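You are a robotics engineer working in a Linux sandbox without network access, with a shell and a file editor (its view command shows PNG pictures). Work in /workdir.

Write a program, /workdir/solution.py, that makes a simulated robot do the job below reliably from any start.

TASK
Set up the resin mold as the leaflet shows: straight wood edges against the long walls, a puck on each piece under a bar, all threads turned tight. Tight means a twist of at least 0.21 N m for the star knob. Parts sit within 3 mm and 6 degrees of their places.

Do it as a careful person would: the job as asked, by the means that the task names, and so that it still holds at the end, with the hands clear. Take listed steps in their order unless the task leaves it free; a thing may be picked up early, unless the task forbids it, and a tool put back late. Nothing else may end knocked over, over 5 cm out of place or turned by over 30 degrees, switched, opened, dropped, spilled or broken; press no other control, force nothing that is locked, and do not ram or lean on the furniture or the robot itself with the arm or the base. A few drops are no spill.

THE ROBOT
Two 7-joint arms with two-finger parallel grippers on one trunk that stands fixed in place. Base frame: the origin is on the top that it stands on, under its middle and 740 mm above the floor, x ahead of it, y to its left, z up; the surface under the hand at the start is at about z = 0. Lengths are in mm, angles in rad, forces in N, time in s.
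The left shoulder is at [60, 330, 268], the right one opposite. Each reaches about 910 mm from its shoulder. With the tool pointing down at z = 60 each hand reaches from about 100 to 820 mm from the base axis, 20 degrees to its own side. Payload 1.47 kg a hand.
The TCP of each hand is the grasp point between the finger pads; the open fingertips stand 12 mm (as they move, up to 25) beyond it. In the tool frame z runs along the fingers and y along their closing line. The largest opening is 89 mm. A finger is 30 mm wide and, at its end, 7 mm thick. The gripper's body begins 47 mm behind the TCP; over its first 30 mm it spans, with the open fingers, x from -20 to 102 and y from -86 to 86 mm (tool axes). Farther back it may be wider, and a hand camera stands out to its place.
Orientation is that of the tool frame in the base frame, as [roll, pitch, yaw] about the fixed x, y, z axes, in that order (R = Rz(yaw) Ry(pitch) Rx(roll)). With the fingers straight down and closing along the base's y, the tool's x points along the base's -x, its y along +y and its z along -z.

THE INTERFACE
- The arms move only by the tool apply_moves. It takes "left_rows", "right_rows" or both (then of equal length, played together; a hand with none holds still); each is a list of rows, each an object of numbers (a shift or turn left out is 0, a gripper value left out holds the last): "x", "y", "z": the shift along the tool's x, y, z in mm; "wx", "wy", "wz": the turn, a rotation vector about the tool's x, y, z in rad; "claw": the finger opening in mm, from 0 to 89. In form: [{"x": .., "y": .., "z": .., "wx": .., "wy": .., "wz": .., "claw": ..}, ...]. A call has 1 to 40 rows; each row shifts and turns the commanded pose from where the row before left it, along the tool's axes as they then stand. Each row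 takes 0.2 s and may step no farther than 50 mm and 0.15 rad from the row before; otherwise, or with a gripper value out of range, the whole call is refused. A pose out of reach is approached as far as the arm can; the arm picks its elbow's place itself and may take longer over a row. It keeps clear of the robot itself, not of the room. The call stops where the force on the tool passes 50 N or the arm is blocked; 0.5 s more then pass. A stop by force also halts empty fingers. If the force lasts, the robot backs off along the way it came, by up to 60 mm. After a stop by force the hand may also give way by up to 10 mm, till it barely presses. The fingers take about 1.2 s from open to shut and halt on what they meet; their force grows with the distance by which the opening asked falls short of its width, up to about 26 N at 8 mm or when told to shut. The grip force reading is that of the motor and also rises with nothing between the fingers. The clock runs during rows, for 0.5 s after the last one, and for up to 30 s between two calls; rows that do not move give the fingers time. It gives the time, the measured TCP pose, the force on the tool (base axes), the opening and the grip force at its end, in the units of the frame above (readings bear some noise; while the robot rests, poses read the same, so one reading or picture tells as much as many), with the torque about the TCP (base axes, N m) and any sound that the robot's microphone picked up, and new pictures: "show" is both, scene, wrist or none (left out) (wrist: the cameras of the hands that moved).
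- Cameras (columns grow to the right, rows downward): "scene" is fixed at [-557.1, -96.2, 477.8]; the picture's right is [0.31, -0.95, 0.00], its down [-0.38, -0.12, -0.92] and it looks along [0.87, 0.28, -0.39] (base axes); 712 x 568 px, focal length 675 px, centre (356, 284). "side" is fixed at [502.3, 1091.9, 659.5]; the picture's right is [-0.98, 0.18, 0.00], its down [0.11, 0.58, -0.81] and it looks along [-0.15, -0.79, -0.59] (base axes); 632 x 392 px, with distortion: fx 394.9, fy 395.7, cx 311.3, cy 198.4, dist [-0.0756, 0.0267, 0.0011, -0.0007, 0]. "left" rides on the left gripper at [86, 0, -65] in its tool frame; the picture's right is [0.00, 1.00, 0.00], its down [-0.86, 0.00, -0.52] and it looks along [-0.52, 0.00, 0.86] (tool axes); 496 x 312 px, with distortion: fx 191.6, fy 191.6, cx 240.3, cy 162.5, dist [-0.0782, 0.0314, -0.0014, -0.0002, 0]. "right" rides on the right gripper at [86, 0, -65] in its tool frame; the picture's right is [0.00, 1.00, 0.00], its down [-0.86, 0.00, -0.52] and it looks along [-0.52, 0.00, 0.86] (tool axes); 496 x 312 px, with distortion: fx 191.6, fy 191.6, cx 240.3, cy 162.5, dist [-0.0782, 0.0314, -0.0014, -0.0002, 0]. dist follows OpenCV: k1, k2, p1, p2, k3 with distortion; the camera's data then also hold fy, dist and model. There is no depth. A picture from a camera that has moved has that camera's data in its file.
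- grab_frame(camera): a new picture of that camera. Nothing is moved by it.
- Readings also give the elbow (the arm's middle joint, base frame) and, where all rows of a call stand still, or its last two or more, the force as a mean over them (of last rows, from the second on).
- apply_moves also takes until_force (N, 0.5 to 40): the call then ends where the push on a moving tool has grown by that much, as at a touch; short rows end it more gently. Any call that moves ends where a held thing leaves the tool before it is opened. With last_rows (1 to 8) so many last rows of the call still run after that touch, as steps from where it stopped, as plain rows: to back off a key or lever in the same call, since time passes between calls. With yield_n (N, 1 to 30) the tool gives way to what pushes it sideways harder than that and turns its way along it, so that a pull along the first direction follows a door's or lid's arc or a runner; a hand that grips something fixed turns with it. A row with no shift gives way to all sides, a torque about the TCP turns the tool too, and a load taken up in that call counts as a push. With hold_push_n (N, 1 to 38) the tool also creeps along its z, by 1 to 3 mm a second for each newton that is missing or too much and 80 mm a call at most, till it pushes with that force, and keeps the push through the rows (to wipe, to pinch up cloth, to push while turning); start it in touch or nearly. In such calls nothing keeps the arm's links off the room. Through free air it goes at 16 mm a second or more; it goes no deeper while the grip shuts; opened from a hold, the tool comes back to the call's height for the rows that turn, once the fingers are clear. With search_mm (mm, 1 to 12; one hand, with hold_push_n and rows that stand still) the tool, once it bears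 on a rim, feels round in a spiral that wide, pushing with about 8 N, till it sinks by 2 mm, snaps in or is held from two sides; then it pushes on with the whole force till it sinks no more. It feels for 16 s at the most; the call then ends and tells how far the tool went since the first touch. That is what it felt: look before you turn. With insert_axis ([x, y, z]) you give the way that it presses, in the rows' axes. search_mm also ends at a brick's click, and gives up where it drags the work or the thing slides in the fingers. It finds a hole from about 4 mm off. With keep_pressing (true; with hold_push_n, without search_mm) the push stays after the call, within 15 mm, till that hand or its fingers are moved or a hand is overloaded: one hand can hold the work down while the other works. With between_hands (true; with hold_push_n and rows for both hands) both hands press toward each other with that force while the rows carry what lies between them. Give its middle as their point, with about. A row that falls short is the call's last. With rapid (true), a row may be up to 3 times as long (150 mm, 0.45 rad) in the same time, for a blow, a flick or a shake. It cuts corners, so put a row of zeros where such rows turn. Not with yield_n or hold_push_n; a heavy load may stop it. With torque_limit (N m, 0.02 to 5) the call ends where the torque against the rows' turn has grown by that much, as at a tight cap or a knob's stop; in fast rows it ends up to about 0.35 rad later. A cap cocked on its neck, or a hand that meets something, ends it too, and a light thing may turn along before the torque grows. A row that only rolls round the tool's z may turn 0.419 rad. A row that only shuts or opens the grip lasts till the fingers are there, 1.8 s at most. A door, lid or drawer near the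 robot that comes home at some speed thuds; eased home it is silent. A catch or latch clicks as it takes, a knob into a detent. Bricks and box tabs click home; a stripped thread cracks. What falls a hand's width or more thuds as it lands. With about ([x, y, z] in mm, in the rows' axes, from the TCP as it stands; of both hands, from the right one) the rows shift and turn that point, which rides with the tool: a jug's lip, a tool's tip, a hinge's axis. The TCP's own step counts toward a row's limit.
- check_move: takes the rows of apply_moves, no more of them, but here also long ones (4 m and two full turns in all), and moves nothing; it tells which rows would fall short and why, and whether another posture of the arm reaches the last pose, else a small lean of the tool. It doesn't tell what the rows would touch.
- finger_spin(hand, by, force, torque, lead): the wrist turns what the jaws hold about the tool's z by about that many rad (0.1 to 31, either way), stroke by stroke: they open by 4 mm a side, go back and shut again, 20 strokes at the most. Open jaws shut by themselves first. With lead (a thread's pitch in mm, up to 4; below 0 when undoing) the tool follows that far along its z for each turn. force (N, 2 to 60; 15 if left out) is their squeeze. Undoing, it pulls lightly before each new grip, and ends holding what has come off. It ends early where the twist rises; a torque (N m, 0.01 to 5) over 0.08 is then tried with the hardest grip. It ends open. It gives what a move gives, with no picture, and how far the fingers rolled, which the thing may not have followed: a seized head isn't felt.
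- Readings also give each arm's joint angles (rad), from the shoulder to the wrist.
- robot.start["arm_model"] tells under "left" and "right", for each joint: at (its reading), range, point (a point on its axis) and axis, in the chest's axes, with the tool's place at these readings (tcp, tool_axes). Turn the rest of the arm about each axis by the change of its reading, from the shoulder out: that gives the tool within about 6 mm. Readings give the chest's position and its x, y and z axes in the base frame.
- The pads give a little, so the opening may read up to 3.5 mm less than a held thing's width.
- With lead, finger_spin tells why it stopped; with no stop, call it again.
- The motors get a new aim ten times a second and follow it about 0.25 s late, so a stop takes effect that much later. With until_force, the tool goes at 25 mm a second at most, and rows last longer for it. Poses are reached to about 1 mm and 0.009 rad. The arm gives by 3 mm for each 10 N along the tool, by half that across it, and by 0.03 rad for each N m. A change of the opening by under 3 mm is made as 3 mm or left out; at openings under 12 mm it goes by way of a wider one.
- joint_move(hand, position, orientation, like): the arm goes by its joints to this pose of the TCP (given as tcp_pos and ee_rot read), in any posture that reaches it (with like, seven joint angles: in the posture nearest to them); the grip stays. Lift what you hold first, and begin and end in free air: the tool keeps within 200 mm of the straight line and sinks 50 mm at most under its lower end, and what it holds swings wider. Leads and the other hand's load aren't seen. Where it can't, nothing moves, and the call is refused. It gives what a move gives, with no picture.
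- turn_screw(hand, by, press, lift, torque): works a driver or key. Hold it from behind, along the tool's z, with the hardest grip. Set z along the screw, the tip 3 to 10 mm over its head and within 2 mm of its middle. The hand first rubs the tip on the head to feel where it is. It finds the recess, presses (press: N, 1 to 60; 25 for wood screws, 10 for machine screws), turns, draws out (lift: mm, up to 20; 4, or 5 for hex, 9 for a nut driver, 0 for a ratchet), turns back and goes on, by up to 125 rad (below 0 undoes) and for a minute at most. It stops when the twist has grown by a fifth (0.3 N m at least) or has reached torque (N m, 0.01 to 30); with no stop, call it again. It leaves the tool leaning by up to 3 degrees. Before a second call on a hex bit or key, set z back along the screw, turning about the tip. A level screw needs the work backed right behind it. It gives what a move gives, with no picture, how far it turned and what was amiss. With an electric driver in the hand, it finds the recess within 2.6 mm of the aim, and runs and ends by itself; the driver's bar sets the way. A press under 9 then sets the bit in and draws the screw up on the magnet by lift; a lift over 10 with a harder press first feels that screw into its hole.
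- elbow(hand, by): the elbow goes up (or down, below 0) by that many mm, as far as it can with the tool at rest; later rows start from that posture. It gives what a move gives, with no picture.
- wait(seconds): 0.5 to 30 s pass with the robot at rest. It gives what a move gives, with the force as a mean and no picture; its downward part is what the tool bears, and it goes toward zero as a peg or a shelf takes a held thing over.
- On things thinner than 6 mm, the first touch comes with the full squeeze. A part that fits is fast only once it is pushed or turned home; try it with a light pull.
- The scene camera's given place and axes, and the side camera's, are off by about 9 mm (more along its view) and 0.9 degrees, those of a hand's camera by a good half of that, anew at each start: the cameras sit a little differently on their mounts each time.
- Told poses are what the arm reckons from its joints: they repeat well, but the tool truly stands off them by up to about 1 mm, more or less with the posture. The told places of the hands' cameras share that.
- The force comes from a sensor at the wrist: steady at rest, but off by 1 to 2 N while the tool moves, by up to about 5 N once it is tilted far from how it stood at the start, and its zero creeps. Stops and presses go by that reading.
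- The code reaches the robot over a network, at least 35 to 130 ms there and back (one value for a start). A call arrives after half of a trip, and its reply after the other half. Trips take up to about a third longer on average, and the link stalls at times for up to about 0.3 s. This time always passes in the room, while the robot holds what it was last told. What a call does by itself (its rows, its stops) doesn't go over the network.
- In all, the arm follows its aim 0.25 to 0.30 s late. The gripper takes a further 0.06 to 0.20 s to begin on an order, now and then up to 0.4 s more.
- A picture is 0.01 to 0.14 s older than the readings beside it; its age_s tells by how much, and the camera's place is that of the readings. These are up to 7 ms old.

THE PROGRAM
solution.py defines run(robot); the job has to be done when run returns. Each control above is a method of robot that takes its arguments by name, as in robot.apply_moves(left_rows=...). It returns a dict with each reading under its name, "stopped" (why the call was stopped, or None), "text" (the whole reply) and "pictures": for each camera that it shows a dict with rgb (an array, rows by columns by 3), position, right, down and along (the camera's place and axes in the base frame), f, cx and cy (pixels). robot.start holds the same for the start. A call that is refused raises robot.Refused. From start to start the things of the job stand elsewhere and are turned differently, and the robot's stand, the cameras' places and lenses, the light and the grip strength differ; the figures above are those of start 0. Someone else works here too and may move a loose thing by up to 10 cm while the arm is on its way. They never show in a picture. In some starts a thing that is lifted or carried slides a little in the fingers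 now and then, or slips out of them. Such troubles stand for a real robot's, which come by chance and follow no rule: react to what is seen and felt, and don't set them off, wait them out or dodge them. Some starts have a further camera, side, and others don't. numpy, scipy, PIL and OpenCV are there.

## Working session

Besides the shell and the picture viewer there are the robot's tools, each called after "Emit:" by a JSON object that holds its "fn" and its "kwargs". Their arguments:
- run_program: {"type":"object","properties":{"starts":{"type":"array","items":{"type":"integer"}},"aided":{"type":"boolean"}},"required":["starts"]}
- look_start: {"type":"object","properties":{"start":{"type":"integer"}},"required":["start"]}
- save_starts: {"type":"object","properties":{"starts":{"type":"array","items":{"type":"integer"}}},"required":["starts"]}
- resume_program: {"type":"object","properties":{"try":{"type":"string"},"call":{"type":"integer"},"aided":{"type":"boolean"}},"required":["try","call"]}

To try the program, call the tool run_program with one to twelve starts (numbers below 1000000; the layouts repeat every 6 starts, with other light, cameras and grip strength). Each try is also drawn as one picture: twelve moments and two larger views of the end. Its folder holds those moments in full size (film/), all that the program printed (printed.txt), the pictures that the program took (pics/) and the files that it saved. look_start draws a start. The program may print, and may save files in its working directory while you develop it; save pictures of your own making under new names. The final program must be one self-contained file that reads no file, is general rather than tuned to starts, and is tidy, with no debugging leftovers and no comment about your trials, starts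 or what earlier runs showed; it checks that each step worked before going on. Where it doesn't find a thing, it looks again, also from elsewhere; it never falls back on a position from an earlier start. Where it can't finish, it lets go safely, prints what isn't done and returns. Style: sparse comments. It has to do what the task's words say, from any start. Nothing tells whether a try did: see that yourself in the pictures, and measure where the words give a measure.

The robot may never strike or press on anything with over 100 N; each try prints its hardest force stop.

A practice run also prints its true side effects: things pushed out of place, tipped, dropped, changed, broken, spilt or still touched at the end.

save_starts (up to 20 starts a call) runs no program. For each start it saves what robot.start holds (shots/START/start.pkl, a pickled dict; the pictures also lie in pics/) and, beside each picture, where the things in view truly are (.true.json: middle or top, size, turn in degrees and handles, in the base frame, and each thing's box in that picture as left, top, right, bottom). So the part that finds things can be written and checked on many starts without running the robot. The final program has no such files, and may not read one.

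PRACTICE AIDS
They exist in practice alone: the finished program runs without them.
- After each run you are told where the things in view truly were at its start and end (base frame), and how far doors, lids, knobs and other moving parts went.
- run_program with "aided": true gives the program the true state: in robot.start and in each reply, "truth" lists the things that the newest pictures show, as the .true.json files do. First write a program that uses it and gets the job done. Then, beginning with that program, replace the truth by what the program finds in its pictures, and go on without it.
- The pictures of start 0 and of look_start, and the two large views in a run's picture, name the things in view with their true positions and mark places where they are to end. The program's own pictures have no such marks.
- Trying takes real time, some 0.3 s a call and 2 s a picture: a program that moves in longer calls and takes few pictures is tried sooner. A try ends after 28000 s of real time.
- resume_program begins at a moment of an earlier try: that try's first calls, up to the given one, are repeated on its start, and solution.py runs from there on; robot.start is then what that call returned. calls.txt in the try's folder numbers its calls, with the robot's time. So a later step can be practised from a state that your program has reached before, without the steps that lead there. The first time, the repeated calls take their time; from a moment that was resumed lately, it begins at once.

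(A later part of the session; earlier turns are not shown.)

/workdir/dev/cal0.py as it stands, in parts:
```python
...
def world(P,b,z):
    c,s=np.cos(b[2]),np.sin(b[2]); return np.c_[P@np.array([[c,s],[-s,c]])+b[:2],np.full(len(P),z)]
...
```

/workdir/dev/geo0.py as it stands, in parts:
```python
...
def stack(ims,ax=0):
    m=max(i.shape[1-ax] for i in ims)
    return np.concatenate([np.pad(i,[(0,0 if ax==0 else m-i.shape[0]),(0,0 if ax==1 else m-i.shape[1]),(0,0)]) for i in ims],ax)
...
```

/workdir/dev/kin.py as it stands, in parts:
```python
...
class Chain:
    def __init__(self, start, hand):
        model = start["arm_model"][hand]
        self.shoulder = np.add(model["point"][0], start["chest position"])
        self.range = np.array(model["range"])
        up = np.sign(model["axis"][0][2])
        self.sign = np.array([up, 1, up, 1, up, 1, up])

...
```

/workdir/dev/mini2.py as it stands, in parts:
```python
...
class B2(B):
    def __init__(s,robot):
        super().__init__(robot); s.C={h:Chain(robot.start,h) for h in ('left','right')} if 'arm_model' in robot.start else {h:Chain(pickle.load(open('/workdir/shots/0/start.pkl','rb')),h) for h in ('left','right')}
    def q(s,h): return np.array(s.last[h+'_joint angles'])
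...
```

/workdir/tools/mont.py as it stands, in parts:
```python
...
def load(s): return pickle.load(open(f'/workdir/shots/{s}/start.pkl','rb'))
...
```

View /workdir/view/b.png

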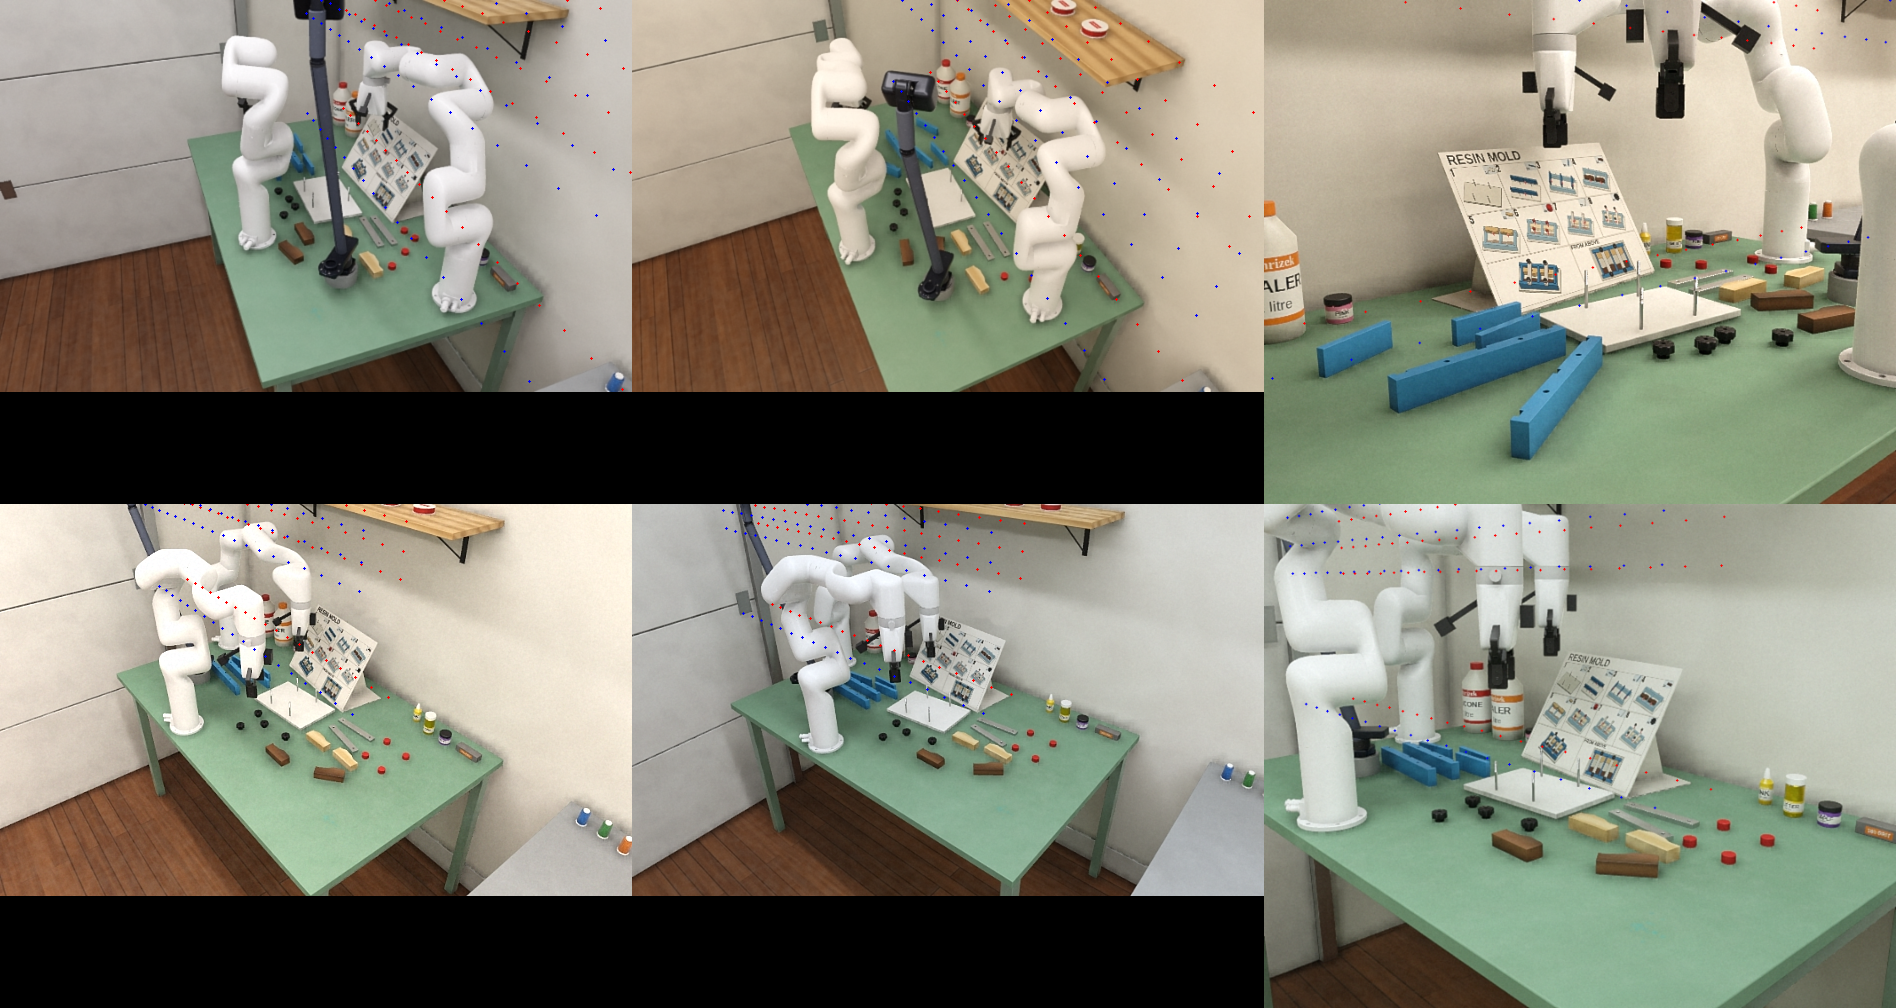

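```bash
mkdir -p /workdir/src && cd /workdir && cat > src/m1_geo.py <<'E'
"""Sets up the resin mold: walls, wood, pucks, bars and star knobs. Lengths in mm."""
import itertools
import re

import cv2
import numpy as np
from scipy import ndimage
from scipy.optimize import least_squares
from scipy.sparse.csgraph import dijkstra
from scipy.spatial.transform import Rotation as Rot


class Trouble(Exception):
    """A step did not work out and may be tried again."""


# ---------------------------------------------------------------- geometry

def norm(v):
    return np.linalg.norm(v, axis=-1)


def unit(v):
    return v / np.maximum(norm(v), 1e-9)[..., None]


def rz(a):
    c, s, o = np.cos(a), np.sin(a), np.zeros_like(a, float)
    return np.stack([c, -s, o, s, c, o, o, o, o + 1], -1).reshape(np.shape(a) + (3, 3))


def ry(a):
    c, s, o = np.cos(a), np.sin(a), np.zeros_like(a, float)
    return np.stack([c, o, s, o, o + 1, o, -s, o, c], -1).reshape(np.shape(a) + (3, 3))


def frame(R, p=(0, 0, 0)):
    T = np.eye(4)
    T[:3, :3], T[:3, 3] = R, p
    return T


def at(x=0.0, y=0.0, z=0.0, yaw=0.0):
    return frame(rz(yaw), (x, y, z))


def twist(v):
    return frame(Rot.from_rotvec(v[3:]).as_matrix(), v[:3])


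def inv(T):
    return frame(T[:3, :3].T, -T[:3, :3].T @ T[:3, 3])


def apply(T, P):
    return P @ T[:3, :3].T + T[:3, 3]


def between(A, B):
    D = inv(A) @ B
    return np.r_[D[:3, 3], Rot.from_matrix(D[:3, :3]).as_rotvec()]


def yaw_of(T):
    return np.arctan2(T[1, 0], T[0, 0])


def lifted(P, z):
    return np.concatenate([P, np.full(P.shape[:-1] + (1,), float(z))], -1)


def box_distance(P, half, height):
    d = abs(P - [0, 0, height / 2]) - [*half, height / 2]
    return norm(np.maximum(d, 0)) + np.minimum(d.max(-1), 0)


def rectangle(length, width):
    return np.array([[-1, -1], [1, -1], [1, 1], [-1, 1]]) * [length / 2, width / 2]


def circle(radius, count=24):
    a = np.linspace(0, 2 * np.pi, count, endpoint=False)
    return radius * np.c_[np.cos(a), np.sin(a)]


def rim(polygon, step=3.0):
    """Points along a counterclockwise polygon and their outward normals."""
    points, normals = [], []
    for a, b in zip(polygon, np.roll(polygon, -1, 0)):
        count = max(1, int(norm(b - a) / step))
        for t in (np.arange(count) + 1) / (count + 1):
            points.append(a + t * (b - a))
            normals.append(unit(b - a)[::-1] * [1, -1])
    return np.array(points), np.array(normals)


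# ---------------------------------------------------------------- the kit

class Kind:
    def __init__(self, name, colour, outline, height, ways, holes=(), bore=3.6):
        self.name, self.colour, self.outline, self.height = name, colour, outline, height
        self.ways = ways  # orientations that look alike; 0 for round parts
        self.half = abs(outline).max(0)
        self.points, self.normals = rim(outline)
        self.holes = [(x, 0) for x in holes]
        self.bore = bore

    def distance(self, P):
        if self.ways:
            return box_distance(P, self.half, self.height)
        return box_distance(np.stack([norm(P[..., :2]), 0 * P[..., 0], P[..., 2]], -1),
                            (self.half[0], 99), self.height)


def grooved_wall():
    notches = [[(x + 6.5, 10), (x + 6.5, 5), (x - 6.5, 5), (x - 6.5, 10)] for x in (112, 0, -112)]
    return np.array([(-128, -10), (128, -10), (128, 10), *sum(notches, []), (-128, 10)], float)


def live_edge(widths):
    x = np.r_[-49, np.arange(-45, 46, 5), 49]
    y = np.r_[widths[0], widths, widths[-1]] - 20.5
    return np.array([(-49, -20.5), (49, -20.5), *zip(x[::-1], y[::-1])])


BASE = Kind("base", "white", rectangle(280, 180), 14, 2)
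LONG = Kind("long wall", "blue", grooved_wall(), 40, 1, (-56, 56))
CROSS = Kind("cross wall", "blue", rectangle(124, 12), 40, 2)
WALNUT = Kind("walnut piece", "brown", live_edge(
    [31.4, 30.4, 30.3, 31, 31.8, 32.2, 32.3, 32.7, 34, 36.6, 39.2, 40.4, 40.5, 39.9, 39.2, 39, 39, 38.1, 36.5]), 24, 1)
MAPLE = Kind("maple piece", "tan", live_edge(
    [32.8, 34, 36, 38.5, 40.4, 40.8, 40.5, 39.6, 39.2, 39.2, 38.8, 37.4, 35.5, 33, 31.4, 30.6, 31.2, 31.8, 32.4]), 24, 1)
PUCK = Kind("puck", "red", circle(12.5), 16, 0)
BAR = Kind("clamp bar", "white", rectangle(168, 24), 10, 2, (-68, 68))
KNOB = Kind("star knob", "black", circle(14.6), 20, 0, (0,), 3.0)

STUDS = [(x, y) for x in (-56, 56) for y in (-68, 68)]
STUD_TOP = 79

# The leaflet's steps: each kind and its places on the base, whose +y points to the leaflet.
STEPS = [
    (LONG, [at(0, 68, 14, np.pi), at(0, -68, 14)]),
    (CROSS, [at(x, 0, 14, np.pi / 2) for x in (0, -112, 112)]),
    (WALNUT, [at(x, -37.5, 14) for x in (-56, 56)]),
    (MAPLE, [at(x, 37.5, 14, np.pi) for x in (-56, 56)]),
    (PUCK, [at(x, y, 38) for x in (-56, 56) for y in (-40, 40)]),
    (BAR, [at(x, 0, 54, np.pi / 2) for x in (-56, 56)]),
    (KNOB, [at(x, y, 64) for x, y in STUDS]),
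]
E
cat > src/m2_kin.py <<'E'


# ---------------------------------------------------------------- the robot's shape

UPPER = np.array([52.5, 0, 293.0])
FORE = np.array([-77.5, 0, 342.5])
HAND = np.array([-76.0, 0, 246.8])
FLIP = np.diag([-1.0, -1.0, 1.0])
DOWN = np.diag([1.0, -1.0, -1.0])
CAMERA = frame(ry(-0.543) @ rz(np.pi / 2), (86, 0, -65))
OPEN = 89.0

# Capsules of the left arm: link, both ends, radius.
LINKS = [
    (0, (0, 0, -110), (0, 20, 0), 46), (1, (0, -72, 0), (0, -72, 95), 46), (1, (0, -36, 105), (0, 0, 115), 46),
    (1, (0, 0, 150), (0, 0, 220), 45), (2, (-30, -8, -40), (0, -20, 0), 45), (3, (0, 55, 0), (-77.5, 35, 70), 44),
    (3, (-77.5, 0, 100), (-77.5, 0, 170), 42), (4, (0, 20, -140), (0, 40, -110), 36),
    (4, (0, 40, -75), (0, 40, 0), 35), (5, (0, -25, 0), (-76, 0, 0), 43), (5, (-76, 0, 35), (-76, 0, 100), 41)]


def reach_of_tips(opening):
    return np.sqrt(54.7 ** 2 - (opening / 2 - 9.5) ** 2) - 30


def hand_balls(opening):
    """The gripper as balls (x, y, z, radius) in the tool frame."""
    tip, y = reach_of_tips(opening), opening / 2
    side = [(x, y + 3.5, tip - z, 3.5) for x in np.linspace(-12, 12, 5) for z in (3, 9, 16, 24, 33, 42)]
    side += [(x, y + r, tip - z, r) for x in (-3, 3) for z, r in ((17, 6), (24, 6), (32, 6), (43, 7.5), (58, 13))]
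    side += [(x, 37 + 0.81 * y, tip - z, 12) for x in (-6, 6) for z in (68, 80)]
    side += [(0, 45, -88, 18), (0, 24, -68, 24), (0, 16, -100, 33), (0, 12, -130, 35)]
    side += [(-46, 9, z, 17) for z in (-91, -109)]
    middle = [(0, 0, -68, 24), (91, 0, -81, 25), (60, 0, -105, 10)]
    return np.vstack([side, np.array(side) * [1, -1, 1, 1], middle])


class Chain:
    def __init__(self, start, hand):
        model = start["arm_model"][hand]
        self.shoulder = np.add(model["point"][0], start["chest position"])
        self.range = np.array(model["range"])
        up = np.sign(model["axis"][0][2])
        self.sign = np.array([up, 1, up, 1, up, 1, up])
        balls = [(link, p * [1, -up, 1], r) for link, a, b, r in LINKS
                 for p in np.linspace(a, b, 2 + int(norm(np.subtract(a, b)) / 45))]
        self.link, self.centre, self.radius = map(np.array, zip(*balls))

    def frames(self, q):
        q = np.asarray(q) * self.sign
        R, axes = np.eye(3), []
        for j in range(7):
            R = R @ (ry if j % 2 else rz)(q[..., j])
            axes.append(R)
        elbow = self.shoulder + axes[2] @ UPPER
        wrist = elbow + axes[3] @ FORE
        return axes, elbow, wrist, wrist + axes[5] @ HAND, R @ FLIP

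    def pose(self, q):
        p, R = self.frames(q)[3:]
        return frame(R, p)

    def balls(self, Q, hand):
        """Centres and radii of the balls of the arm and of the given hand, for many postures."""
        axes, elbow, wrist, p, R = self.frames(Q)
        origins = [0 * elbow + self.shoulder, elbow, wrist]
        parts = [origins[k // 2][:, None] + self.centre[self.link == k] @ axes[k].swapaxes(1, 2) for k in range(6)]
        parts.append(p[:, None] + hand[:, :3] @ R.swapaxes(1, 2))
        return np.concatenate(parts, 1), np.r_[self.radius, hand[:, 3]]

    def postures(self, T, count=120):
        """The postures that reach a tool pose, sampled over the last joint."""
        q7 = np.linspace(-2.85, 2.85, count)
        R6 = T[:3, :3] @ FLIP @ rz(-q7)
        reach = T[:3, 3] - R6 @ HAND - self.shoulder
        l1, l2 = norm(UPPER), norm(FORE)
        bend = (norm(reach) ** 2 - l1 ** 2 - l2 ** 2) / (2 * l1 * l2)
        keep = abs(bend) < 0.985
        q7, R6, u = q7[keep], R6[keep], unit(reach[keep])
        q4 = np.arccos(bend[keep]) + np.arctan2(UPPER[0], UPPER[2]) - np.arctan2(FORE[0], FORE[2])
        w = unit(UPPER + ry(q4) @ FORE)
        fore = ry(q4)[..., 2]
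        along = (fore * w).sum(-1)
        across = fore - along[:, None] * w
        lean = (R6[..., 1] * u).sum(-1)
        e1 = R6[..., 1] - lean[:, None] * u
        cos = -along * lean / np.maximum(norm(across) * norm(e1), 1e-9)
        e1, across = unit(e1), unit(across)
        found = []
        for side in (1, -1):
            n = cos[:, None] * e1 + side * np.sqrt(np.clip(1 - cos ** 2, 0, 1))[:, None] * np.cross(u, e1)
            R3 = np.stack([u, n, np.cross(u, n)], -1) @ np.stack([w, across, np.cross(w, across)], -2)
            M = (R3 @ ry(q4)).swapaxes(1, 2) @ R6
            q5, q6 = np.arctan2(-M[:, 0, 1], M[:, 1, 1]), np.arctan2(-M[:, 2, 0], M[:, 2, 2])
            for s in (1, -1):
                q1 = np.arctan2(s * R3[:, 1, 2], s * R3[:, 0, 2])
                q2 = s * np.arccos(np.clip(R3[:, 2, 2], -1, 1))
                q3 = np.arctan2(s * R3[:, 2, 1], -s * R3[:, 2, 0])
                found.append((np.stack([q1, q2, q3, q4, q5, q6, q7], -1) * self.sign)[abs(cos) <= 1])
        Q = np.concatenate(found)
        return Q[self.slack(Q) > 0.2]

    def slack(self, q):
        return np.minimum(q - self.range[:, 0], self.range[:, 1] - q).min(-1)

    def jacobian(self, q):
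        axes, elbow, wrist, p, R = self.frames(q)
        pivots = [self.shoulder] * 3 + [elbow, wrist, wrist, p]
        columns = []
        for j in range(7):
            axis = axes[j][..., 1 if j % 2 else 2] * self.sign[j]
            columns.append(np.concatenate([np.cross(axis, p - pivots[j]) / 300, axis], -1))
        return np.stack(columns, -1), p, R

    def follow(self, q, T):
        """The posture that a short straight move to T leads to."""
        for _ in range(3):
            J, p, R = self.jacobian(q)
            turn = Rot.from_matrix(T[:3, :3] @ R.swapaxes(-1, -2)).as_rotvec()
            error = np.concatenate([(T[:3, 3] - p) / 300, turn], -1)
            Jt = J.swapaxes(-1, -2)
            q = q + (Jt @ np.linalg.solve(J @ Jt + 1e-4 * np.eye(6), error[..., None]))[..., 0]
        return q
E
cat > tools/build.py <<'E'
import glob,sys
# build.py [extra files appended]; writes solution.py and dev/sol.py (library without extras)
src=''.join(open(f).read() for f in sorted(glob.glob('/workdir/src/m*.py')))
open('/workdir/dev/sol.py','w').write(src)
open('/workdir/solution.py','w').write(src+''.join('\n\n'+open(f).read() for f in sys.argv[1:]))
print(src.count('\n'),'lines')
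E
python tools/build.py; cat > dev/ov2.py <<'E'
from sol import *
import pickle
def pj(pic,P):
    R=np.array([pic['right'],pic['down'],pic['along']]); X=(P-pic['position'])@R.T; x=X[:,:2]/X[:,2:]
    d=pic.get('dist',np.zeros(5)); r2=(x**2).sum(1)[:,None]; x=x*(1+d[0]*r2+d[1]*r2*r2)
    return x*pic['f']+[pic['cx'],pic['cy']],pic['f']/X[:,2]
ims=[]
for s,cam in ((26,'side'),(25,'side'),(27,'side'),(45,'side'),(4,'side'),(8,'side')):
    d=pickle.load(open(f'/workdir/shots/{s}/start.pkl','rb')); pic=d['pictures'][cam]; k0=2; im=cv2.resize(pic['rgb'],None,fx=k0,fy=k0,interpolation=2)
    for h in ('left','right'):
        C,r=Chain(d,h).balls(np.array([d[h+'_joint angles']]),hand_balls(89)); u,k=pj(pic,C[0]); m=np.zeros(im.shape[:2],np.uint8)
        for (x,y),rr in zip(u*k0,k*r*k0):
            if rr>0: cv2.circle(m,(int(x),int(y)),int(rr+.5),1,-1)
        cv2.drawContours(im,cv2.findContours(m,cv2.RETR_LIST,1)[0],-1,(255,0,0),1)
    ims.append(im[:600,150:1000] if s not in(4,8) else cv2.resize(im,(850,600)))
cv2.imwrite('/workdir/view/a.png',np.vstack([np.hstack(ims[i:i+2]) for i in (0,2,4)])[...,::-1])
print(CAMERA.round(3))
E
cd dev && python ov2.py
```

```text
271 lines
[[  0.     -0.856  -0.517  86.   ]
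 [  1.      0.      0.      0.   ]
 [  0.     -0.517   0.856 -65.   ]
 [  0.      0.      0.      1.   ]]
```

View /workdir/view/a.png

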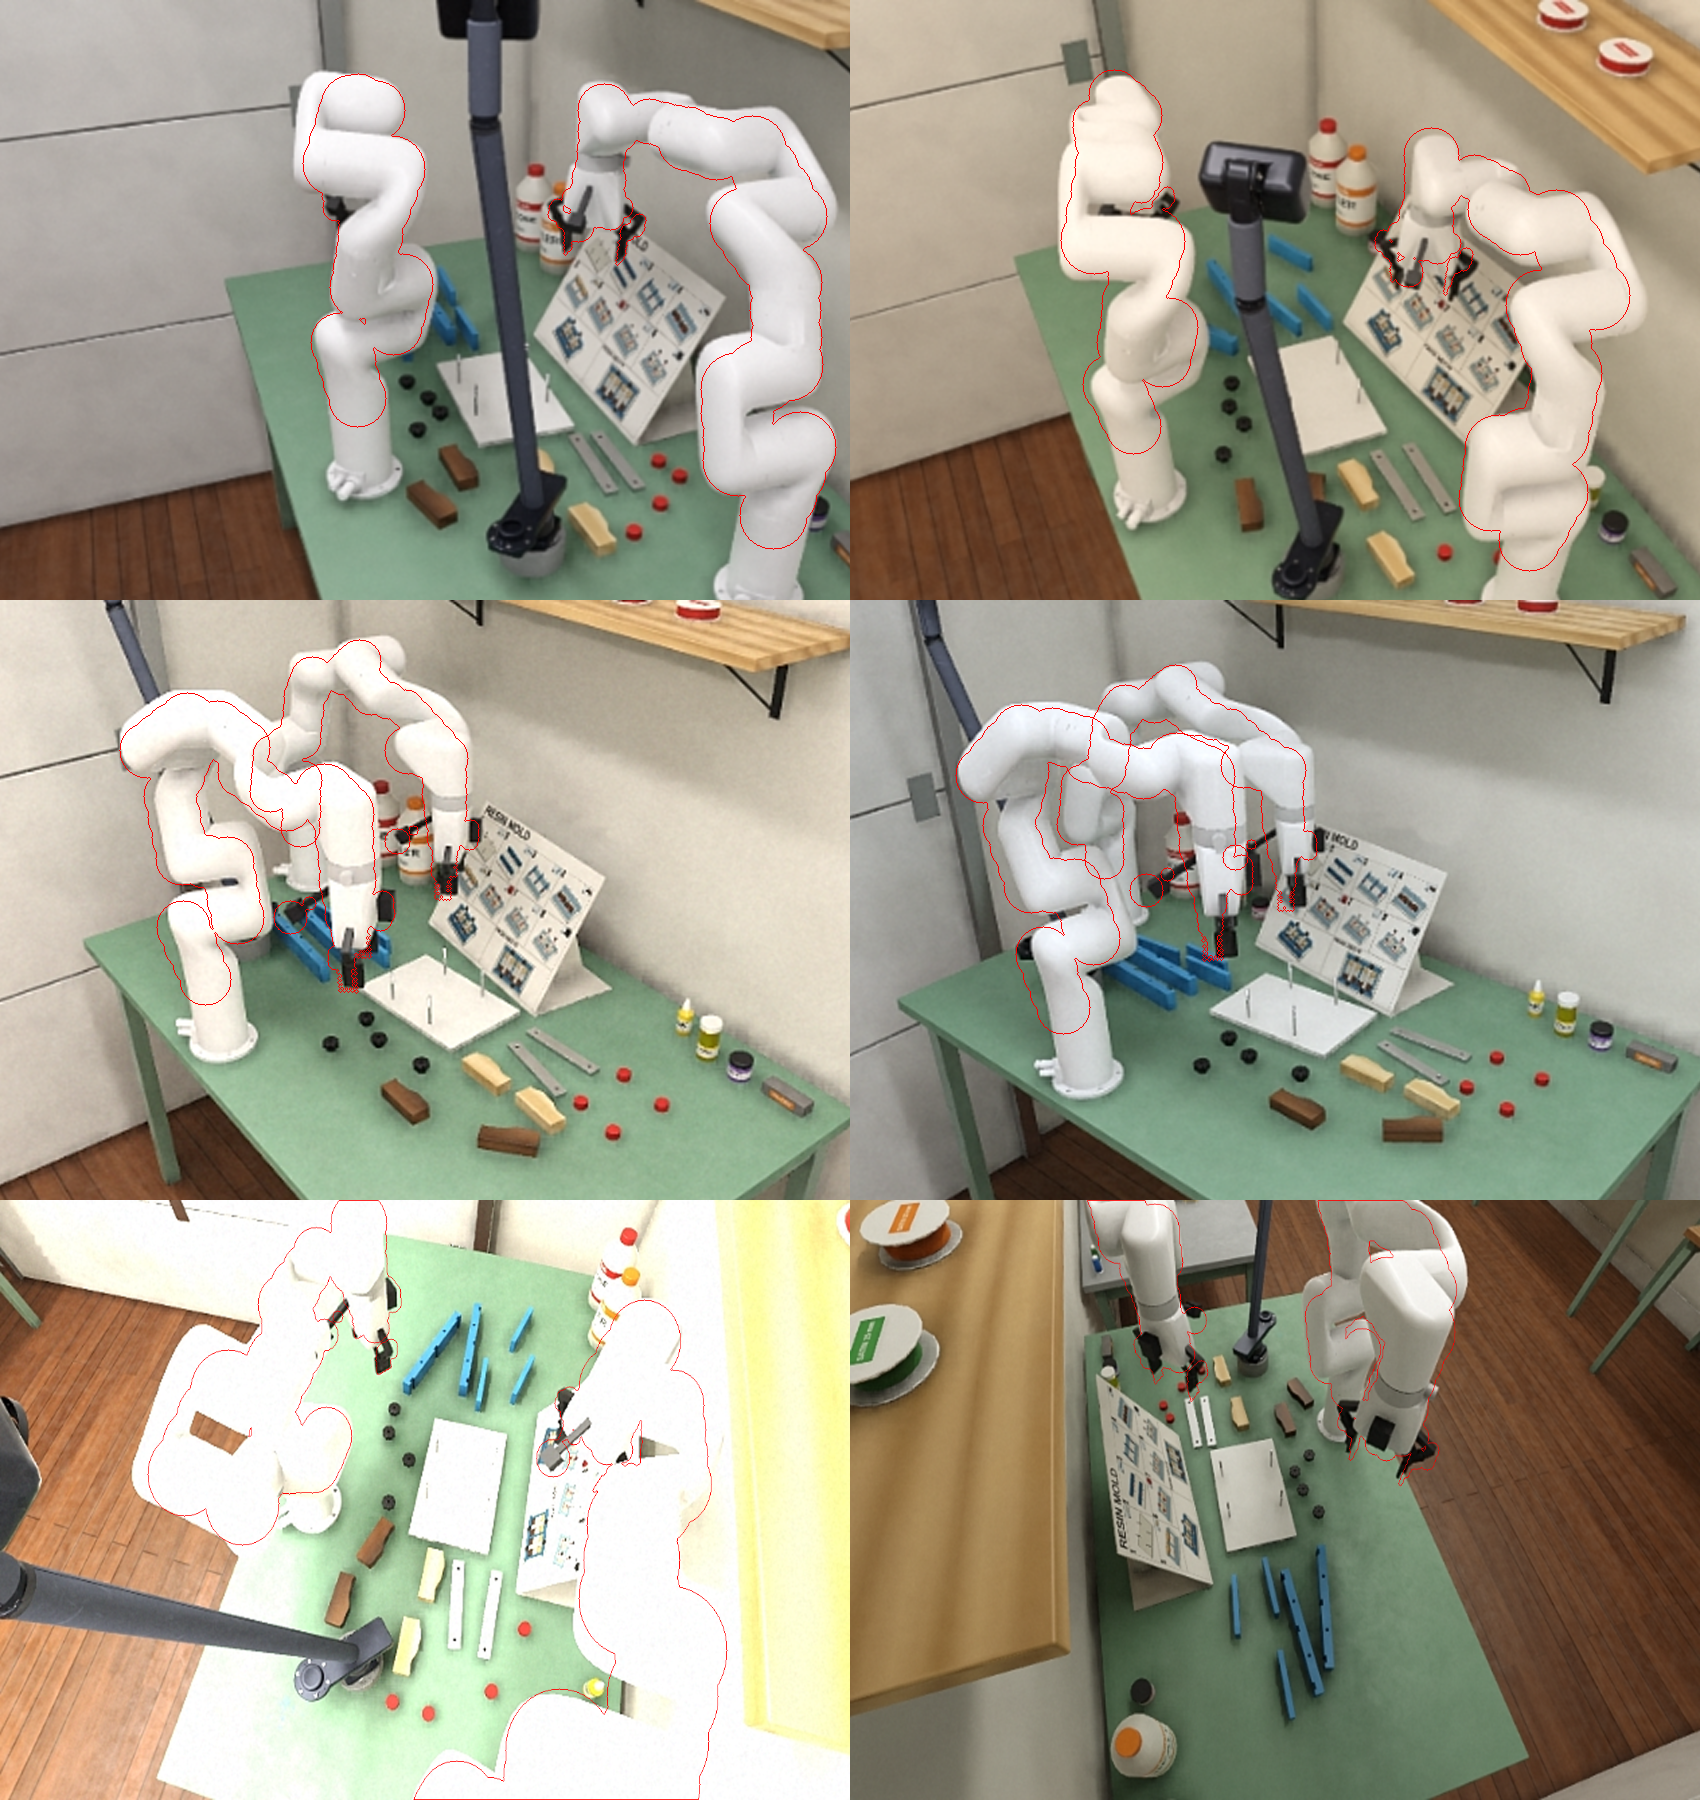

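```bash
cd /workdir
sed -i '/least_squares/d' src/m1_geo.py && python - <<'E'
s=open('/workdir/src/m1_geo.py').read()
s=s.replace('''    def __init__(self, name, colour, outline, height, ways, holes=(), bore=3.6):
        self.name, self.colour, self.outline, self.height = name, colour, outline, height
        self.ways = ways  # orientations that look alike; 0 for round parts
        self.half = abs(outline).max(0)
        self.points, self.normals = rim(outline)
        self.holes = [(x, 0) for x in holes]
        self.bore = bore
''','''    def __init__(self, name, colour, outline, height, ways, holes=(), bore=3.6, foot=0):
        self.name, self.colour, self.outline, self.height = name, colour, outline, height
        self.ways = ways  # orientations that look alike; 0 for round parts
        self.foot = foot  # height at which the outline begins
        self.half = abs(outline).max(0)
        self.points, self.normals = rim(outline)
        self.bores = np.array([p + (x, 0) for x in holes for p in circle(bore, 16)]).reshape(-1, 2)
        self.bore_normals = np.tile(-circle(1, 16), (len(holes), 1))
''')
s=s.replace('circle(14.6), 20, 0, (0,), 3.0)','circle(14.6), 20, 0, (0,), bore=3.0, foot=8)')
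open('/workdir/src/m1_geo.py','w').write(s)
E
cat > src/m3_vision.py <<'E'


# ---------------------------------------------------------------- pictures

class View:
    """A hand camera's picture, with its colours judged against the green table."""

    def __init__(self, picture, arm):
        axes = np.array([picture["right"], picture["down"], picture["along"]]).T
        self.told = frame(Rot.from_matrix(axes).as_matrix(), picture["position"])
        self.tool = self.told @ inv(CAMERA)
        self.hand, self.mount = arm.name, arm.mount
        self.lens = [picture[k] for k in ("f", "cx", "cy")] + list(picture["dist"][:4])
        self.rgb = np.float32(picture["rgb"])
        self.clear = self.past_fingers(arm.opening)
        smooth = cv2.GaussianBlur(self.rgb, (0, 0), 0.6) + 6
        r, g, b = np.moveaxis(smooth, -1, 0)
        table = (g > 1.05 * r) & (g > 1.08 * b) & (g > 60) & (r > 0.65 * g) & (b > 0.62 * g)
        if table.mean() > 0.04:
            arm.green = np.median(smooth[table], 0)
        self.colours = colour_masks(np.log(smooth / arm.green))

    @property
    def pose(self):
        return self.told @ twist(self.mount)

    def project(self, P, pose=None):
        X = apply(inv(self.pose if pose is None else pose), P)
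        f, cx, cy, k1, k2, p1, p2 = self.lens
        x, y = np.moveaxis(X[..., :2] / np.maximum(X[..., 2:], 1e-3), -1, 0).clip(-5, 5)
        r2 = x * x + y * y
        g = 1 + k1 * r2 + k2 * r2 * r2
        return np.stack([f * (x * g + 2 * p1 * x * y + p2 * (r2 + 2 * x * x)) + cx,
                         f * (y * g + 2 * p2 * x * y + p1 * (r2 + 2 * y * y)) + cy], -1)

    def past_fingers(self, opening):
        mask = np.ones(self.rgb.shape[:2], np.uint8)
        tip, y = reach_of_tips(opening), opening / 2
        for side in (1, -1):
            corners = [(x, side * (y + dy), tip + dz) for x in (-17, 17)
                       for dy, dz in ((-2, 2), (9, 2), (-2, -45), (32, -60))]
            u = self.project(np.array(corners), CAMERA @ twist(self.mount))
            cv2.fillConvexPoly(mask, cv2.convexHull(np.int32(u.round())), 0)
        mask[:2] = mask[-2:] = mask[:, :2] = mask[:, -2:] = 0
        return mask

    def shows(self, colour, u):
        return sample(self.colours[colour] * self.clear, u, cv2.INTER_NEAREST)


def sample(image, u, how=cv2.INTER_LINEAR):
    flat = np.float32(u).reshape(-1, 2)
    padded = np.pad(flat, ((0, -len(flat) % 512 + 512), (0, 0))).reshape(-1, 512, 2)
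    values = cv2.remap(image, padded, None, how).reshape(-1, *image.shape[2:])
    return values[:len(flat)].reshape(u.shape[:-1] + image.shape[2:])


def colour_masks(logs):
    red, light, blue = logs[..., 0] - logs[..., 1], logs[..., 1], logs[..., 2] - logs[..., 1]
    masks = {
        "green": (abs(red) < 0.12) & (abs(blue) < 0.13) & (light > -1.0),
        "blue": (red < -0.25) & (blue > 0.25),
        "red": red > 1.0,
        "tan": (red > 0.25) & (red < 0.7) & (blue < -0.05) & (light > -0.6),
        "brown": (red > 0.2) & (red < 1.0) & (light < -0.2),
        "white": (red > 0.12) & (red < 0.45) & (blue > 0.03) & (light > -0.1),
        "black": (light < -0.5) & (red > 0.05) & (red < 0.5) & (blue > 0),
    }
    return {name: np.uint8(mask) for name, mask in masks.items()}


# ---------------------------------------------------------------- fitting outlines

def edge_matches(view, kind, T, reach, top_only=False):
    """Model points of the kind at pose T, the edges found near them, and the edges' normals."""
    eye = apply(inv(T), view.pose[:3, 3])
    facing = ((eye[:2] - kind.points) * kind.normals).sum(1) > 0
    P = np.r_[np.c_[kind.points, np.where(facing, kind.foot, kind.height)], lifted(kind.bores, kind.height)]
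    N = lifted(np.r_[kind.normals, kind.bore_normals], 0)
    bore = np.arange(len(P)) >= len(facing)
    u = view.project(apply(T, P))
    n = unit(view.project(apply(T, P + 0.1 * np.cross(N, [0, 0, 1]))) - u)[:, ::-1] * [1, -1]
    n *= np.sign(((view.project(apply(T, P + 0.1 * N)) - u) * n).sum(1))[:, None]
    s = np.arange(-reach - 3, reach + 3.1, 0.5)
    line = u[:, None] + s[:, None] * n[:, None]
    profile = sample(view.rgb, line)
    step = norm(profile[:, 4:] - profile[:, :-4])
    own = view.shows(kind.colour, line)
    beyond = view.shows("green", line) if top_only else sample(view.clear, line, cv2.INTER_NEAREST) > own
    valid = own[:, :-10] & (beyond[:, 10:] | bore[:, None])
    score = step[:, 3:-3] * valid * np.exp(-0.5 * (s[5:-5] / reach) ** 2)
    peak = score.argmax(1)[:, None] + np.arange(7)
    strength = np.take_along_axis(step, peak, 1)
    weight = np.maximum(strength - 0.4 * strength.max(1, keepdims=True), 1e-6)
    offset = (weight * s[peak + 2]).sum(1) / weight.sum(1)
    good = (score.max(1) > 10) & (abs(strength.argmax(1) - 3) <= 1)
    if top_only:
        good[:len(facing)] &= ~facing
    return P[good], (u + offset[:, None] * n)[good], n[good]


def robust_fit(model, count, kinds, sigma, reaches, top_only=False):
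    """Fits x, with a prior about zero, so that the outlines lie on the pictures' edges.

    model(x) lists (view, camera pose, part pose). Returns x, its spread and the count of matching points.
    """
    x, sigma = np.zeros(count), np.asarray(sigma, float)
    for reach in reaches:
        matches = []
        for kind, (view, camera, T) in zip(kinds, model(x)):
            matches.append(edge_matches(view, kind, view.pose @ inv(camera) @ T, reach, top_only))

        def misfit(y):
            return np.concatenate([((view.project(apply(T, P), camera) - u) * n).sum(1)
                                   for (view, camera, T), (P, u, n) in zip(model(y), matches)])

        r0 = misfit(x)
        J = np.stack([(misfit(x + 1e-3 * d) - r0) * 1e3 for d in np.diag(sigma)], 1)
        dx = np.zeros(count)
        for scale in np.geomspace(reach, max(0.4, reach / 5), 6):
            w = 1 / (1 + ((r0 + J @ dx) / scale) ** 2) ** 2
            H = (J.T * w) @ J + np.eye(count)
            dx = -np.linalg.solve(H, (J.T * w) @ r0 + x / np.maximum(sigma, 1e-9))
        x = x + dx * sigma
    return x, np.sqrt(np.diag(np.linalg.inv(H))) * sigma, int((abs(r0 + J @ dx) < 0.8).sum())


def fit_pose(views, kind, T, sigma, reaches, top_only=False):
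    """Refines the pose T; sigma says how far it may shift and turn along its own axes."""
    x, spread, count = robust_fit(lambda y: [(v, v.pose, T @ twist(y)) for v in views], 6,
                                  [kind] * len(views), sigma, reaches, top_only)
    return T @ twist(x), spread, count


def calibrate(views, base, arms):
    """Finds how each camera sits on its hand, and the base's pose, from the base's outline."""
    first = {arm.name: 3 + 6 * i for i, arm in enumerate(arms)}
    old = np.concatenate([np.zeros(3)] + [arm.mount for arm in arms])

    def model(y):
        T = base @ at(y[0], y[1], 0, y[2])
        return [(v, v.told @ twist((old + y)[first[v.hand]:][:6]), T) for v in views]

    sigma = [10, 10, 0.05] + [6, 6, 10, 0.012, 0.012, 0.012] * len(arms)
    x, spread, count = robust_fit(model, len(sigma), [BASE] * len(views), sigma, (12, 8, 4, 2, 2), True)
    for arm in arms:
        arm.mount[:] = (old + x)[first[arm.name]:][:6]
    return base @ at(x[0], x[1], 0, x[2]), spread, count


# ---------------------------------------------------------------- finding parts

def grid(low, high, cell):
    return np.stack(np.meshgrid(*[np.arange(a, b, cell) for a, b in zip(low, high)], indexing="ij"), -1)


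def evidence(views, colour, cells, heights):
    """From -1 where the table shows through, to 1 where something of that colour fills the heights."""
    pro, contra = np.zeros((2,) + cells.shape[:-1])
    for view in views:
        eye = view.pose[:3, 3]
        weight = (300 * eye[2] / ((cells - eye[:2]) ** 2 @ [1, 1] + eye[2] ** 2)) ** 3
        near = weight > 0.01
        u = np.stack([view.project(lifted(cells[near], z)) for z in heights])
        pro[near] += weight[near] * view.shows(colour, u).min(0)
        contra[near] += weight[near] * view.shows("green", u).max(0)
    return (pro - contra) / (pro + contra + 0.01)


def stencil(polygon, yaw, cell, border):
    half = int((norm(polygon).max() + border) / cell) + 3
    image = np.zeros((8 * half + 4,) * 2, np.uint8)
    cv2.fillPoly(image, [np.int32(((polygon @ rz(yaw)[:2, :2].T)[:, ::-1] / cell + half) * 4 + 2)], 1)
    outside = cv2.distanceTransform(1 - image, cv2.DIST_L2, 3) * cell / 4
    inner, ring = (cv2.resize(np.float32(m), (2 * half + 1,) * 2, interpolation=cv2.INTER_AREA)
                   for m in (image, (outside > cell / 2) & (outside < border)))
    return inner / inner.sum() - ring / ring.sum()


def best_matches(field, cells, stencils):
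    """The best score at each cell over the stencils' turns, and that turn."""
    best, turn = np.full(field.shape, -9, np.float32), np.zeros(field.shape)
    for yaw, kernel in stencils:
        score = cv2.filter2D(np.float32(field), -1, kernel, borderType=cv2.BORDER_CONSTANT)
        turn[score > best] = yaw
        best = np.maximum(best, score)
    return best, turn


def detect(views, kind, low, high, known=()):
    """Yields (score, pose) of likely parts of the kind on the table, the best first."""
    cell = 5 if kind is BASE else 2
    cells = grid(low, high, cell)
    field = evidence(views, kind.colour, cells, np.linspace(kind.foot + 2, kind.height - 1, 3))
    for other, T in known:
        field[other.distance(apply(inv(T), lifted(cells, 1))) < 2] = -0.5
    span = 2 * np.pi / kind.ways if kind.ways else 1e-3
    yaws = np.arange(0, span, 1.6 * cell / kind.half[0])
    best, turn = best_matches(field, cells, ((a, stencil(kind.outline, a, cell, 3.5 * cell)) for a in yaws))
    while best.max() > 0.6:
        i = np.unravel_index(best.argmax(), best.shape)
        T = at(*cells[i], 0, turn[i])
        yield float(best[i]), T
        best[kind.distance(apply(inv(T), lifted(cells, 1))) < kind.half[1]] = -9
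E
cat > src/m4_world.py <<'E'


# ---------------------------------------------------------------- obstacles

class Part:
    def __init__(self, kind, pose):
        self.kind, self.pose, self.placed = kind, pose, False


def post_distance(P, x, y, radius, top):
    d = np.stack([np.hypot(P[..., 0] - x, P[..., 1] - y) - radius, P[..., 2] - top], -1)
    return norm(np.maximum(d, 0)) + np.minimum(d.max(-1), 0)


class World:
    LOW, HIGH, CELL = np.array([-400.0, -1100.0, 0.0]), np.array([1200.0, 1100.0, 420.0]), 10.0

    def __init__(self, shoulders):
        self.shoulders = shoulders
        self.parts = []
        self.base = self.leaflet = self.wall = self.clutter = self.table = None
        self.unknown_below = 285.0

    def stand_distance(self, P):
        d = [post_distance(P, -5, 0, 18, 1000), post_distance(P, 0, 0, 47, 105),
             box_distance(P - [-20, 0, 78], (92, 29), 29)]
        for x, y, _ in self.shoulders:
            d += [post_distance(P, x, y, 47, 200), post_distance(P, x, y, 64, 12),
                  box_distance(P - [x - 60, y, 0], (40, 28), 60)]
        return np.min(d, 0)

    def leaflet_distance(self, P):
        X = apply(inv(self.leaflet), P)
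        face = X[..., 2] * np.cos(1.08) - X[..., 1] * np.sin(1.08)
        return np.maximum(box_distance(X - [0, 130, 0], (216, 132), 275), face - 3)

    def distance(self, P, skip=()):
        """Distance of points to all that stands on or behind the table."""
        d = self.stand_distance(P)
        if self.unknown_below:
            return np.minimum(d, P[..., 2] - self.unknown_below)
        room = self.wall[2] - P[..., :2] @ self.wall[:2]
        index = np.moveaxis((P - self.LOW) / self.CELL, -1, 0)
        d = np.min([d, room, 0.85 * (720 + 0.6 * room - P[..., 2]), self.leaflet_distance(P),
                    ndimage.map_coordinates(self.clutter, index, order=1, cval=99)], 0)
        low = P[..., 2] < 170
        if low.any():
            L = P[low]
            X = apply(inv(self.base), L)
            near = [d[low], BASE.distance(X), post_distance(abs(X), *STUDS[-1], 3, STUD_TOP)]
            near += [p.kind.distance(apply(inv(p.pose), L)) for p in self.parts if p not in skip]
            d[low] = np.min(near, 0)
        return d
E
cat > src/m5_arm.py <<'E'


# ---------------------------------------------------------------- arms

def tool_pose(p, yaw, tilt=0.0):
    """Fingers down, the camera toward yaw and raised by tilt."""
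    return frame(rz(yaw) @ DOWN @ ry(tilt), p)


class Arm:
    def __init__(self, robot, name):
        self.robot, self.name = robot, name
        self.chain = Chain(robot.start, name)
        self.mount = np.zeros(6)
        self.green = np.array([115.0, 140.0, 112.0])
        self.world = self.other = self.held = self.in_hand = None
        self.read(robot.start)

    def read(self, reply):
        self.q = np.array(reply[f"{self.name}_joint angles"])
        self.pose = frame(Rot.from_euler("xyz", reply[f"{self.name}_ee_rot"]).as_matrix(),
                          reply[f"{self.name}_tcp_pos"])
        self.opening = float(np.clip(reply[f"{self.name}_gripper_width"], 0, OPEN))
        self.force = np.array(reply[f"{self.name}_wrist_force"])
        return reply

    # Planning

    def hand_gap(self, T, opening, skip=()):
        balls = hand_balls(opening)
        return (self.world.distance(apply(T, balls[:, :3]), skip) - balls[:, 3]).min()

    def outer_balls(self):
        balls = hand_balls(self.opening)
        balls = np.r_[balls[balls[:, 3] > 9], [(0, s * (self.opening / 2 + 4), z, 16) for s in (1, -1) for z in (8, -15)]]
        if self.held is None:
            return balls
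        kind = self.held.kind
        r = max(kind.half[1], kind.height / 2) * 1.15
        x = np.linspace(-1, 1, 1 + int(kind.half[0] / 12)) * max(kind.half[0] - r / 2, 0) * bool(kind.ways)
        P = apply(self.in_hand, np.c_[x, 0 * x, 0 * x + kind.height / 2])
        return np.r_[balls, np.c_[P, 0 * x + r]]

    def gap(self, Q, hand=False, other=False):
        """Clearance of the arm's links in each posture; on request also of the hand, and from the other arm."""
        balls = self.outer_balls()
        C, r = self.chain.balls(Q, balls)
        link = np.r_[self.chain.link, np.full(len(balls), 6)]
        free = (link > 0) & (hand | (link < 6))
        gaps = [self.world.distance(C[:, free], (self.held,)) - r[free], C[:, free, 2] - r[free]]
        pairs = [(C[:, link < 2], r[link < 2], link > 4), (C[:, link == 3], r[link == 3], link > 5)]
        if other:
            pairs.append((*self.other.chain.balls(self.other.q[None], self.other.outer_balls()), link > 0))
        for D, s, mine in pairs:
            gaps.append((norm(C[:, mine, None] - D[:, None]) - s).min(2) - r[mine])
        return np.concatenate(gaps, 1).min(1)

    def strain(self, Q):
        """Cost of postures that are near a joint's end, near a singularity or far from the present one."""
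        weakest = np.linalg.svd(self.chain.jacobian(Q)[0], compute_uv=False)[:, -1]
        elbow = self.chain.frames(Q)[1] - self.chain.shoulder
        return (3 * np.maximum(0, 0.6 - self.chain.slack(Q)) + 8 * np.maximum(0, 0.3 - weakest)
                + (297 - elbow[:, 2]) / 150 + 0.2 * norm(Q - self.q))

    def trace(self, Q, poses):
        """The postures along straight moves through the poses, and the least clearance on the way."""
        track = [Q]
        for A, B in zip(poses, poses[1:]):
            v = between(A, B)
            for t in np.linspace(0, 1, 2 + int(norm(v[:3]) / 35 + norm(v[3:]) / 0.3))[1:]:
                track.append(self.chain.follow(track[-1], A @ twist(v * t)))
        track = np.array(track)
        gap = self.gap(track.reshape(-1, 7)).reshape(len(track), -1).min(0)
        smooth = (self.chain.slack(track).min(0) > 0.2) & (abs(np.diff(track, axis=0, prepend=Q[None])).max((0, 2)) < 0.45)
        arrived = norm(self.chain.frames(track[-1])[3] - poses[-1][:3, 3]) < 1
        return track, np.where(smooth & arrived, gap, -99)

    def station(self, poses, other=False):
        """The best posture at poses[0] for going on through the rest, as (cost, track), or None."""
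        Q = self.chain.postures(poses[0])
        if not len(Q) or not len(self.chain.postures(poses[-1], 40)):
            return None
        Q = Q[self.chain.frames(Q)[1][:, 2] > 250]
        if not len(Q):
            return None
        gap = self.gap(Q, other=other)
        cost = self.strain(Q) + crowding(gap)
        Q = Q[np.argsort(np.where(gap > 10, cost, np.inf))[:(gap > 10).sum()][:48:4]]
        if not len(Q):
            return None
        track, gap = self.trace(Q, poses)
        cost = np.where(gap > 10, self.strain(Q) + crowding(gap), np.inf)
        return (cost.min(), track[:, cost.argmin()]) if np.isfinite(cost.min()) else None

    def passable(self, a, b, margin):
        Q = np.linspace(a, b, 3 + int(abs(b - a) @ [26, 26, 18, 18, 12, 12, 5]))
        p, R = self.chain.frames(Q)[3:]
        straight = norm(p - np.linspace(p[0], p[-1], len(p))).max() < 150
        level = p[:, 2].min() > min(p[0, 2], p[-1, 2]) - 35 and R[:, 2, 2].max() < max(R[0, 2, 2], R[-1, 2, 2]) + 0.3
        return straight and level and self.gap(Q[1:-1], True, True).min() > margin

    def route(self, goal):
        """Postures to pass through on the way to the goal, from a lazily checked roadmap."""
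        ends = np.array([self.q, goal])
        margin = min(15, self.gap(ends, True, True).min() - 4)
        if self.passable(*ends, margin):
            return [goal]
        rng = np.random.default_rng(0)
        seeds = [ends]
        for _ in range(5):
            seeds.append(np.array([self.chain.follow(q, at(z=50) @ self.chain.pose(q)) for q in seeds[-1]]))
        seeds = np.array(seeds)
        for count in (120, 500):
            t = rng.uniform(-0.1, 1.1, (count, 7)) * 0.4 + rng.uniform(0, 0.6, (count, 1))
            a, b = (seeds[rng.integers(len(seeds), size=count), k] for k in (0, 1))
            mixed = a + t * (b - a) + rng.normal(size=(count, 7)) * rng.uniform(0, count / 400, (count, 1))
            Q = np.r_[seeds[1:].reshape(-1, 7), np.linspace(*ends, 7)[1:-1], mixed]
            Q = np.r_[ends, Q[(self.chain.slack(Q) > 0.15) & (self.gap(Q, True, True) > margin + 5)]]
            length = norm((Q[:, None] - Q) * [1, 1, 0.8, 0.8, 0.6, 0.6, 0.3])
            length = 0.4 + length + 0.15 * length ** 2
            checked = {}
            while len(checked) < 3 * count:
                parent = dijkstra(length, indices=0, return_predecessors=True)[1]
                if parent[1] < 0:
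                    break
                path = [1]
                while path[0]:
                    path.insert(0, parent[path[0]])
                for i, j in zip(path, path[1:]):
                    if (i, j) not in checked:
                        checked[i, j] = self.passable(Q[i], Q[j], margin)
                    if not checked[i, j]:
                        length[i, j] = length[j, i] = 0
                        break
                else:
                    return list(Q[path[1:]])
        raise Trouble(f"the {self.name} arm finds no free way")

    # Moving

    def rows(self, rows, **options):
        try:
            return self.read(self.robot.apply_moves(**{f"{self.name}_rows": rows}, **options))
        except self.robot.Refused as error:
            raise Trouble(f"a move was refused: {error}") from error

    def steps(self, A, B, size):
        v = between(A, B)
        count = max(1, int(np.ceil(max(norm(v[:3]) / size, norm(v[3:]) / 0.12))))
        turn = v[3:] / count
        shifts = [Rot.from_rotvec(-i * turn).apply(v[:3] / count) for i in range(count)]
        return [dict(zip(("x", "y", "z", "wx", "wy", "wz"), map(float, [*d, *turn]))) for d in shifts]

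    def move(self, *poses, size=25.0, **options):
        """Goes straight through the poses; returns why it stopped early, or None."""
        rows = [row for A, B in zip((self.pose, *poses), poses) for row in self.steps(A, B, size)]
        for i in range(0, len(rows), 40):
            stopped = self.rows(rows[i:i + 40], **options)["stopped"]
            if stopped:
                return stopped
        return None

    def glide(self, *poses, size=25.0):
        stopped = self.move(*poses, size=size)
        if stopped or norm(between(self.pose, poses[-1])[:3]) > 4:
            raise Trouble(f"the {self.name} arm did not arrive: {stopped}")

    def claw(self, opening):
        self.rows([{"claw": float(opening)}, {}])

    def travel(self, goal):
        for _ in range(3):
            for q in self.route(goal):
                T = self.chain.pose(q)
                try:
                    reply = self.read(self.robot.joint_move(
                        hand=self.name, position=T[:3, 3].tolist(), like=q.tolist(),
                        orientation=Rot.from_matrix(T[:3, :3]).as_euler("xyz").tolist()))
                except self.robot.Refused as error:
                    raise Trouble(f"a move was refused: {error}") from error
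                if reply["stopped"]:
                    raise Trouble(f"the {self.name} arm was stopped: {reply['stopped']}")
                if abs(self.q - q).max() > 0.35:
                    break
            if norm(between(self.pose, self.chain.pose(goal)) * [1, 1, 1, 100, 100, 100]) < 5:
                return
        raise Trouble(f"the {self.name} arm did not arrive")

    def look(self):
        self.read(self.robot.wait(seconds=0.5))
        view = View(self.robot.grab_frame(camera=self.name)["pictures"][self.name], self)
        self.pose = view.tool
        return view


def crowding(gap):
    return (np.maximum(0, 50 - gap) / 20) ** 2
E
python tools/build.py
```

```text
725 lines
```

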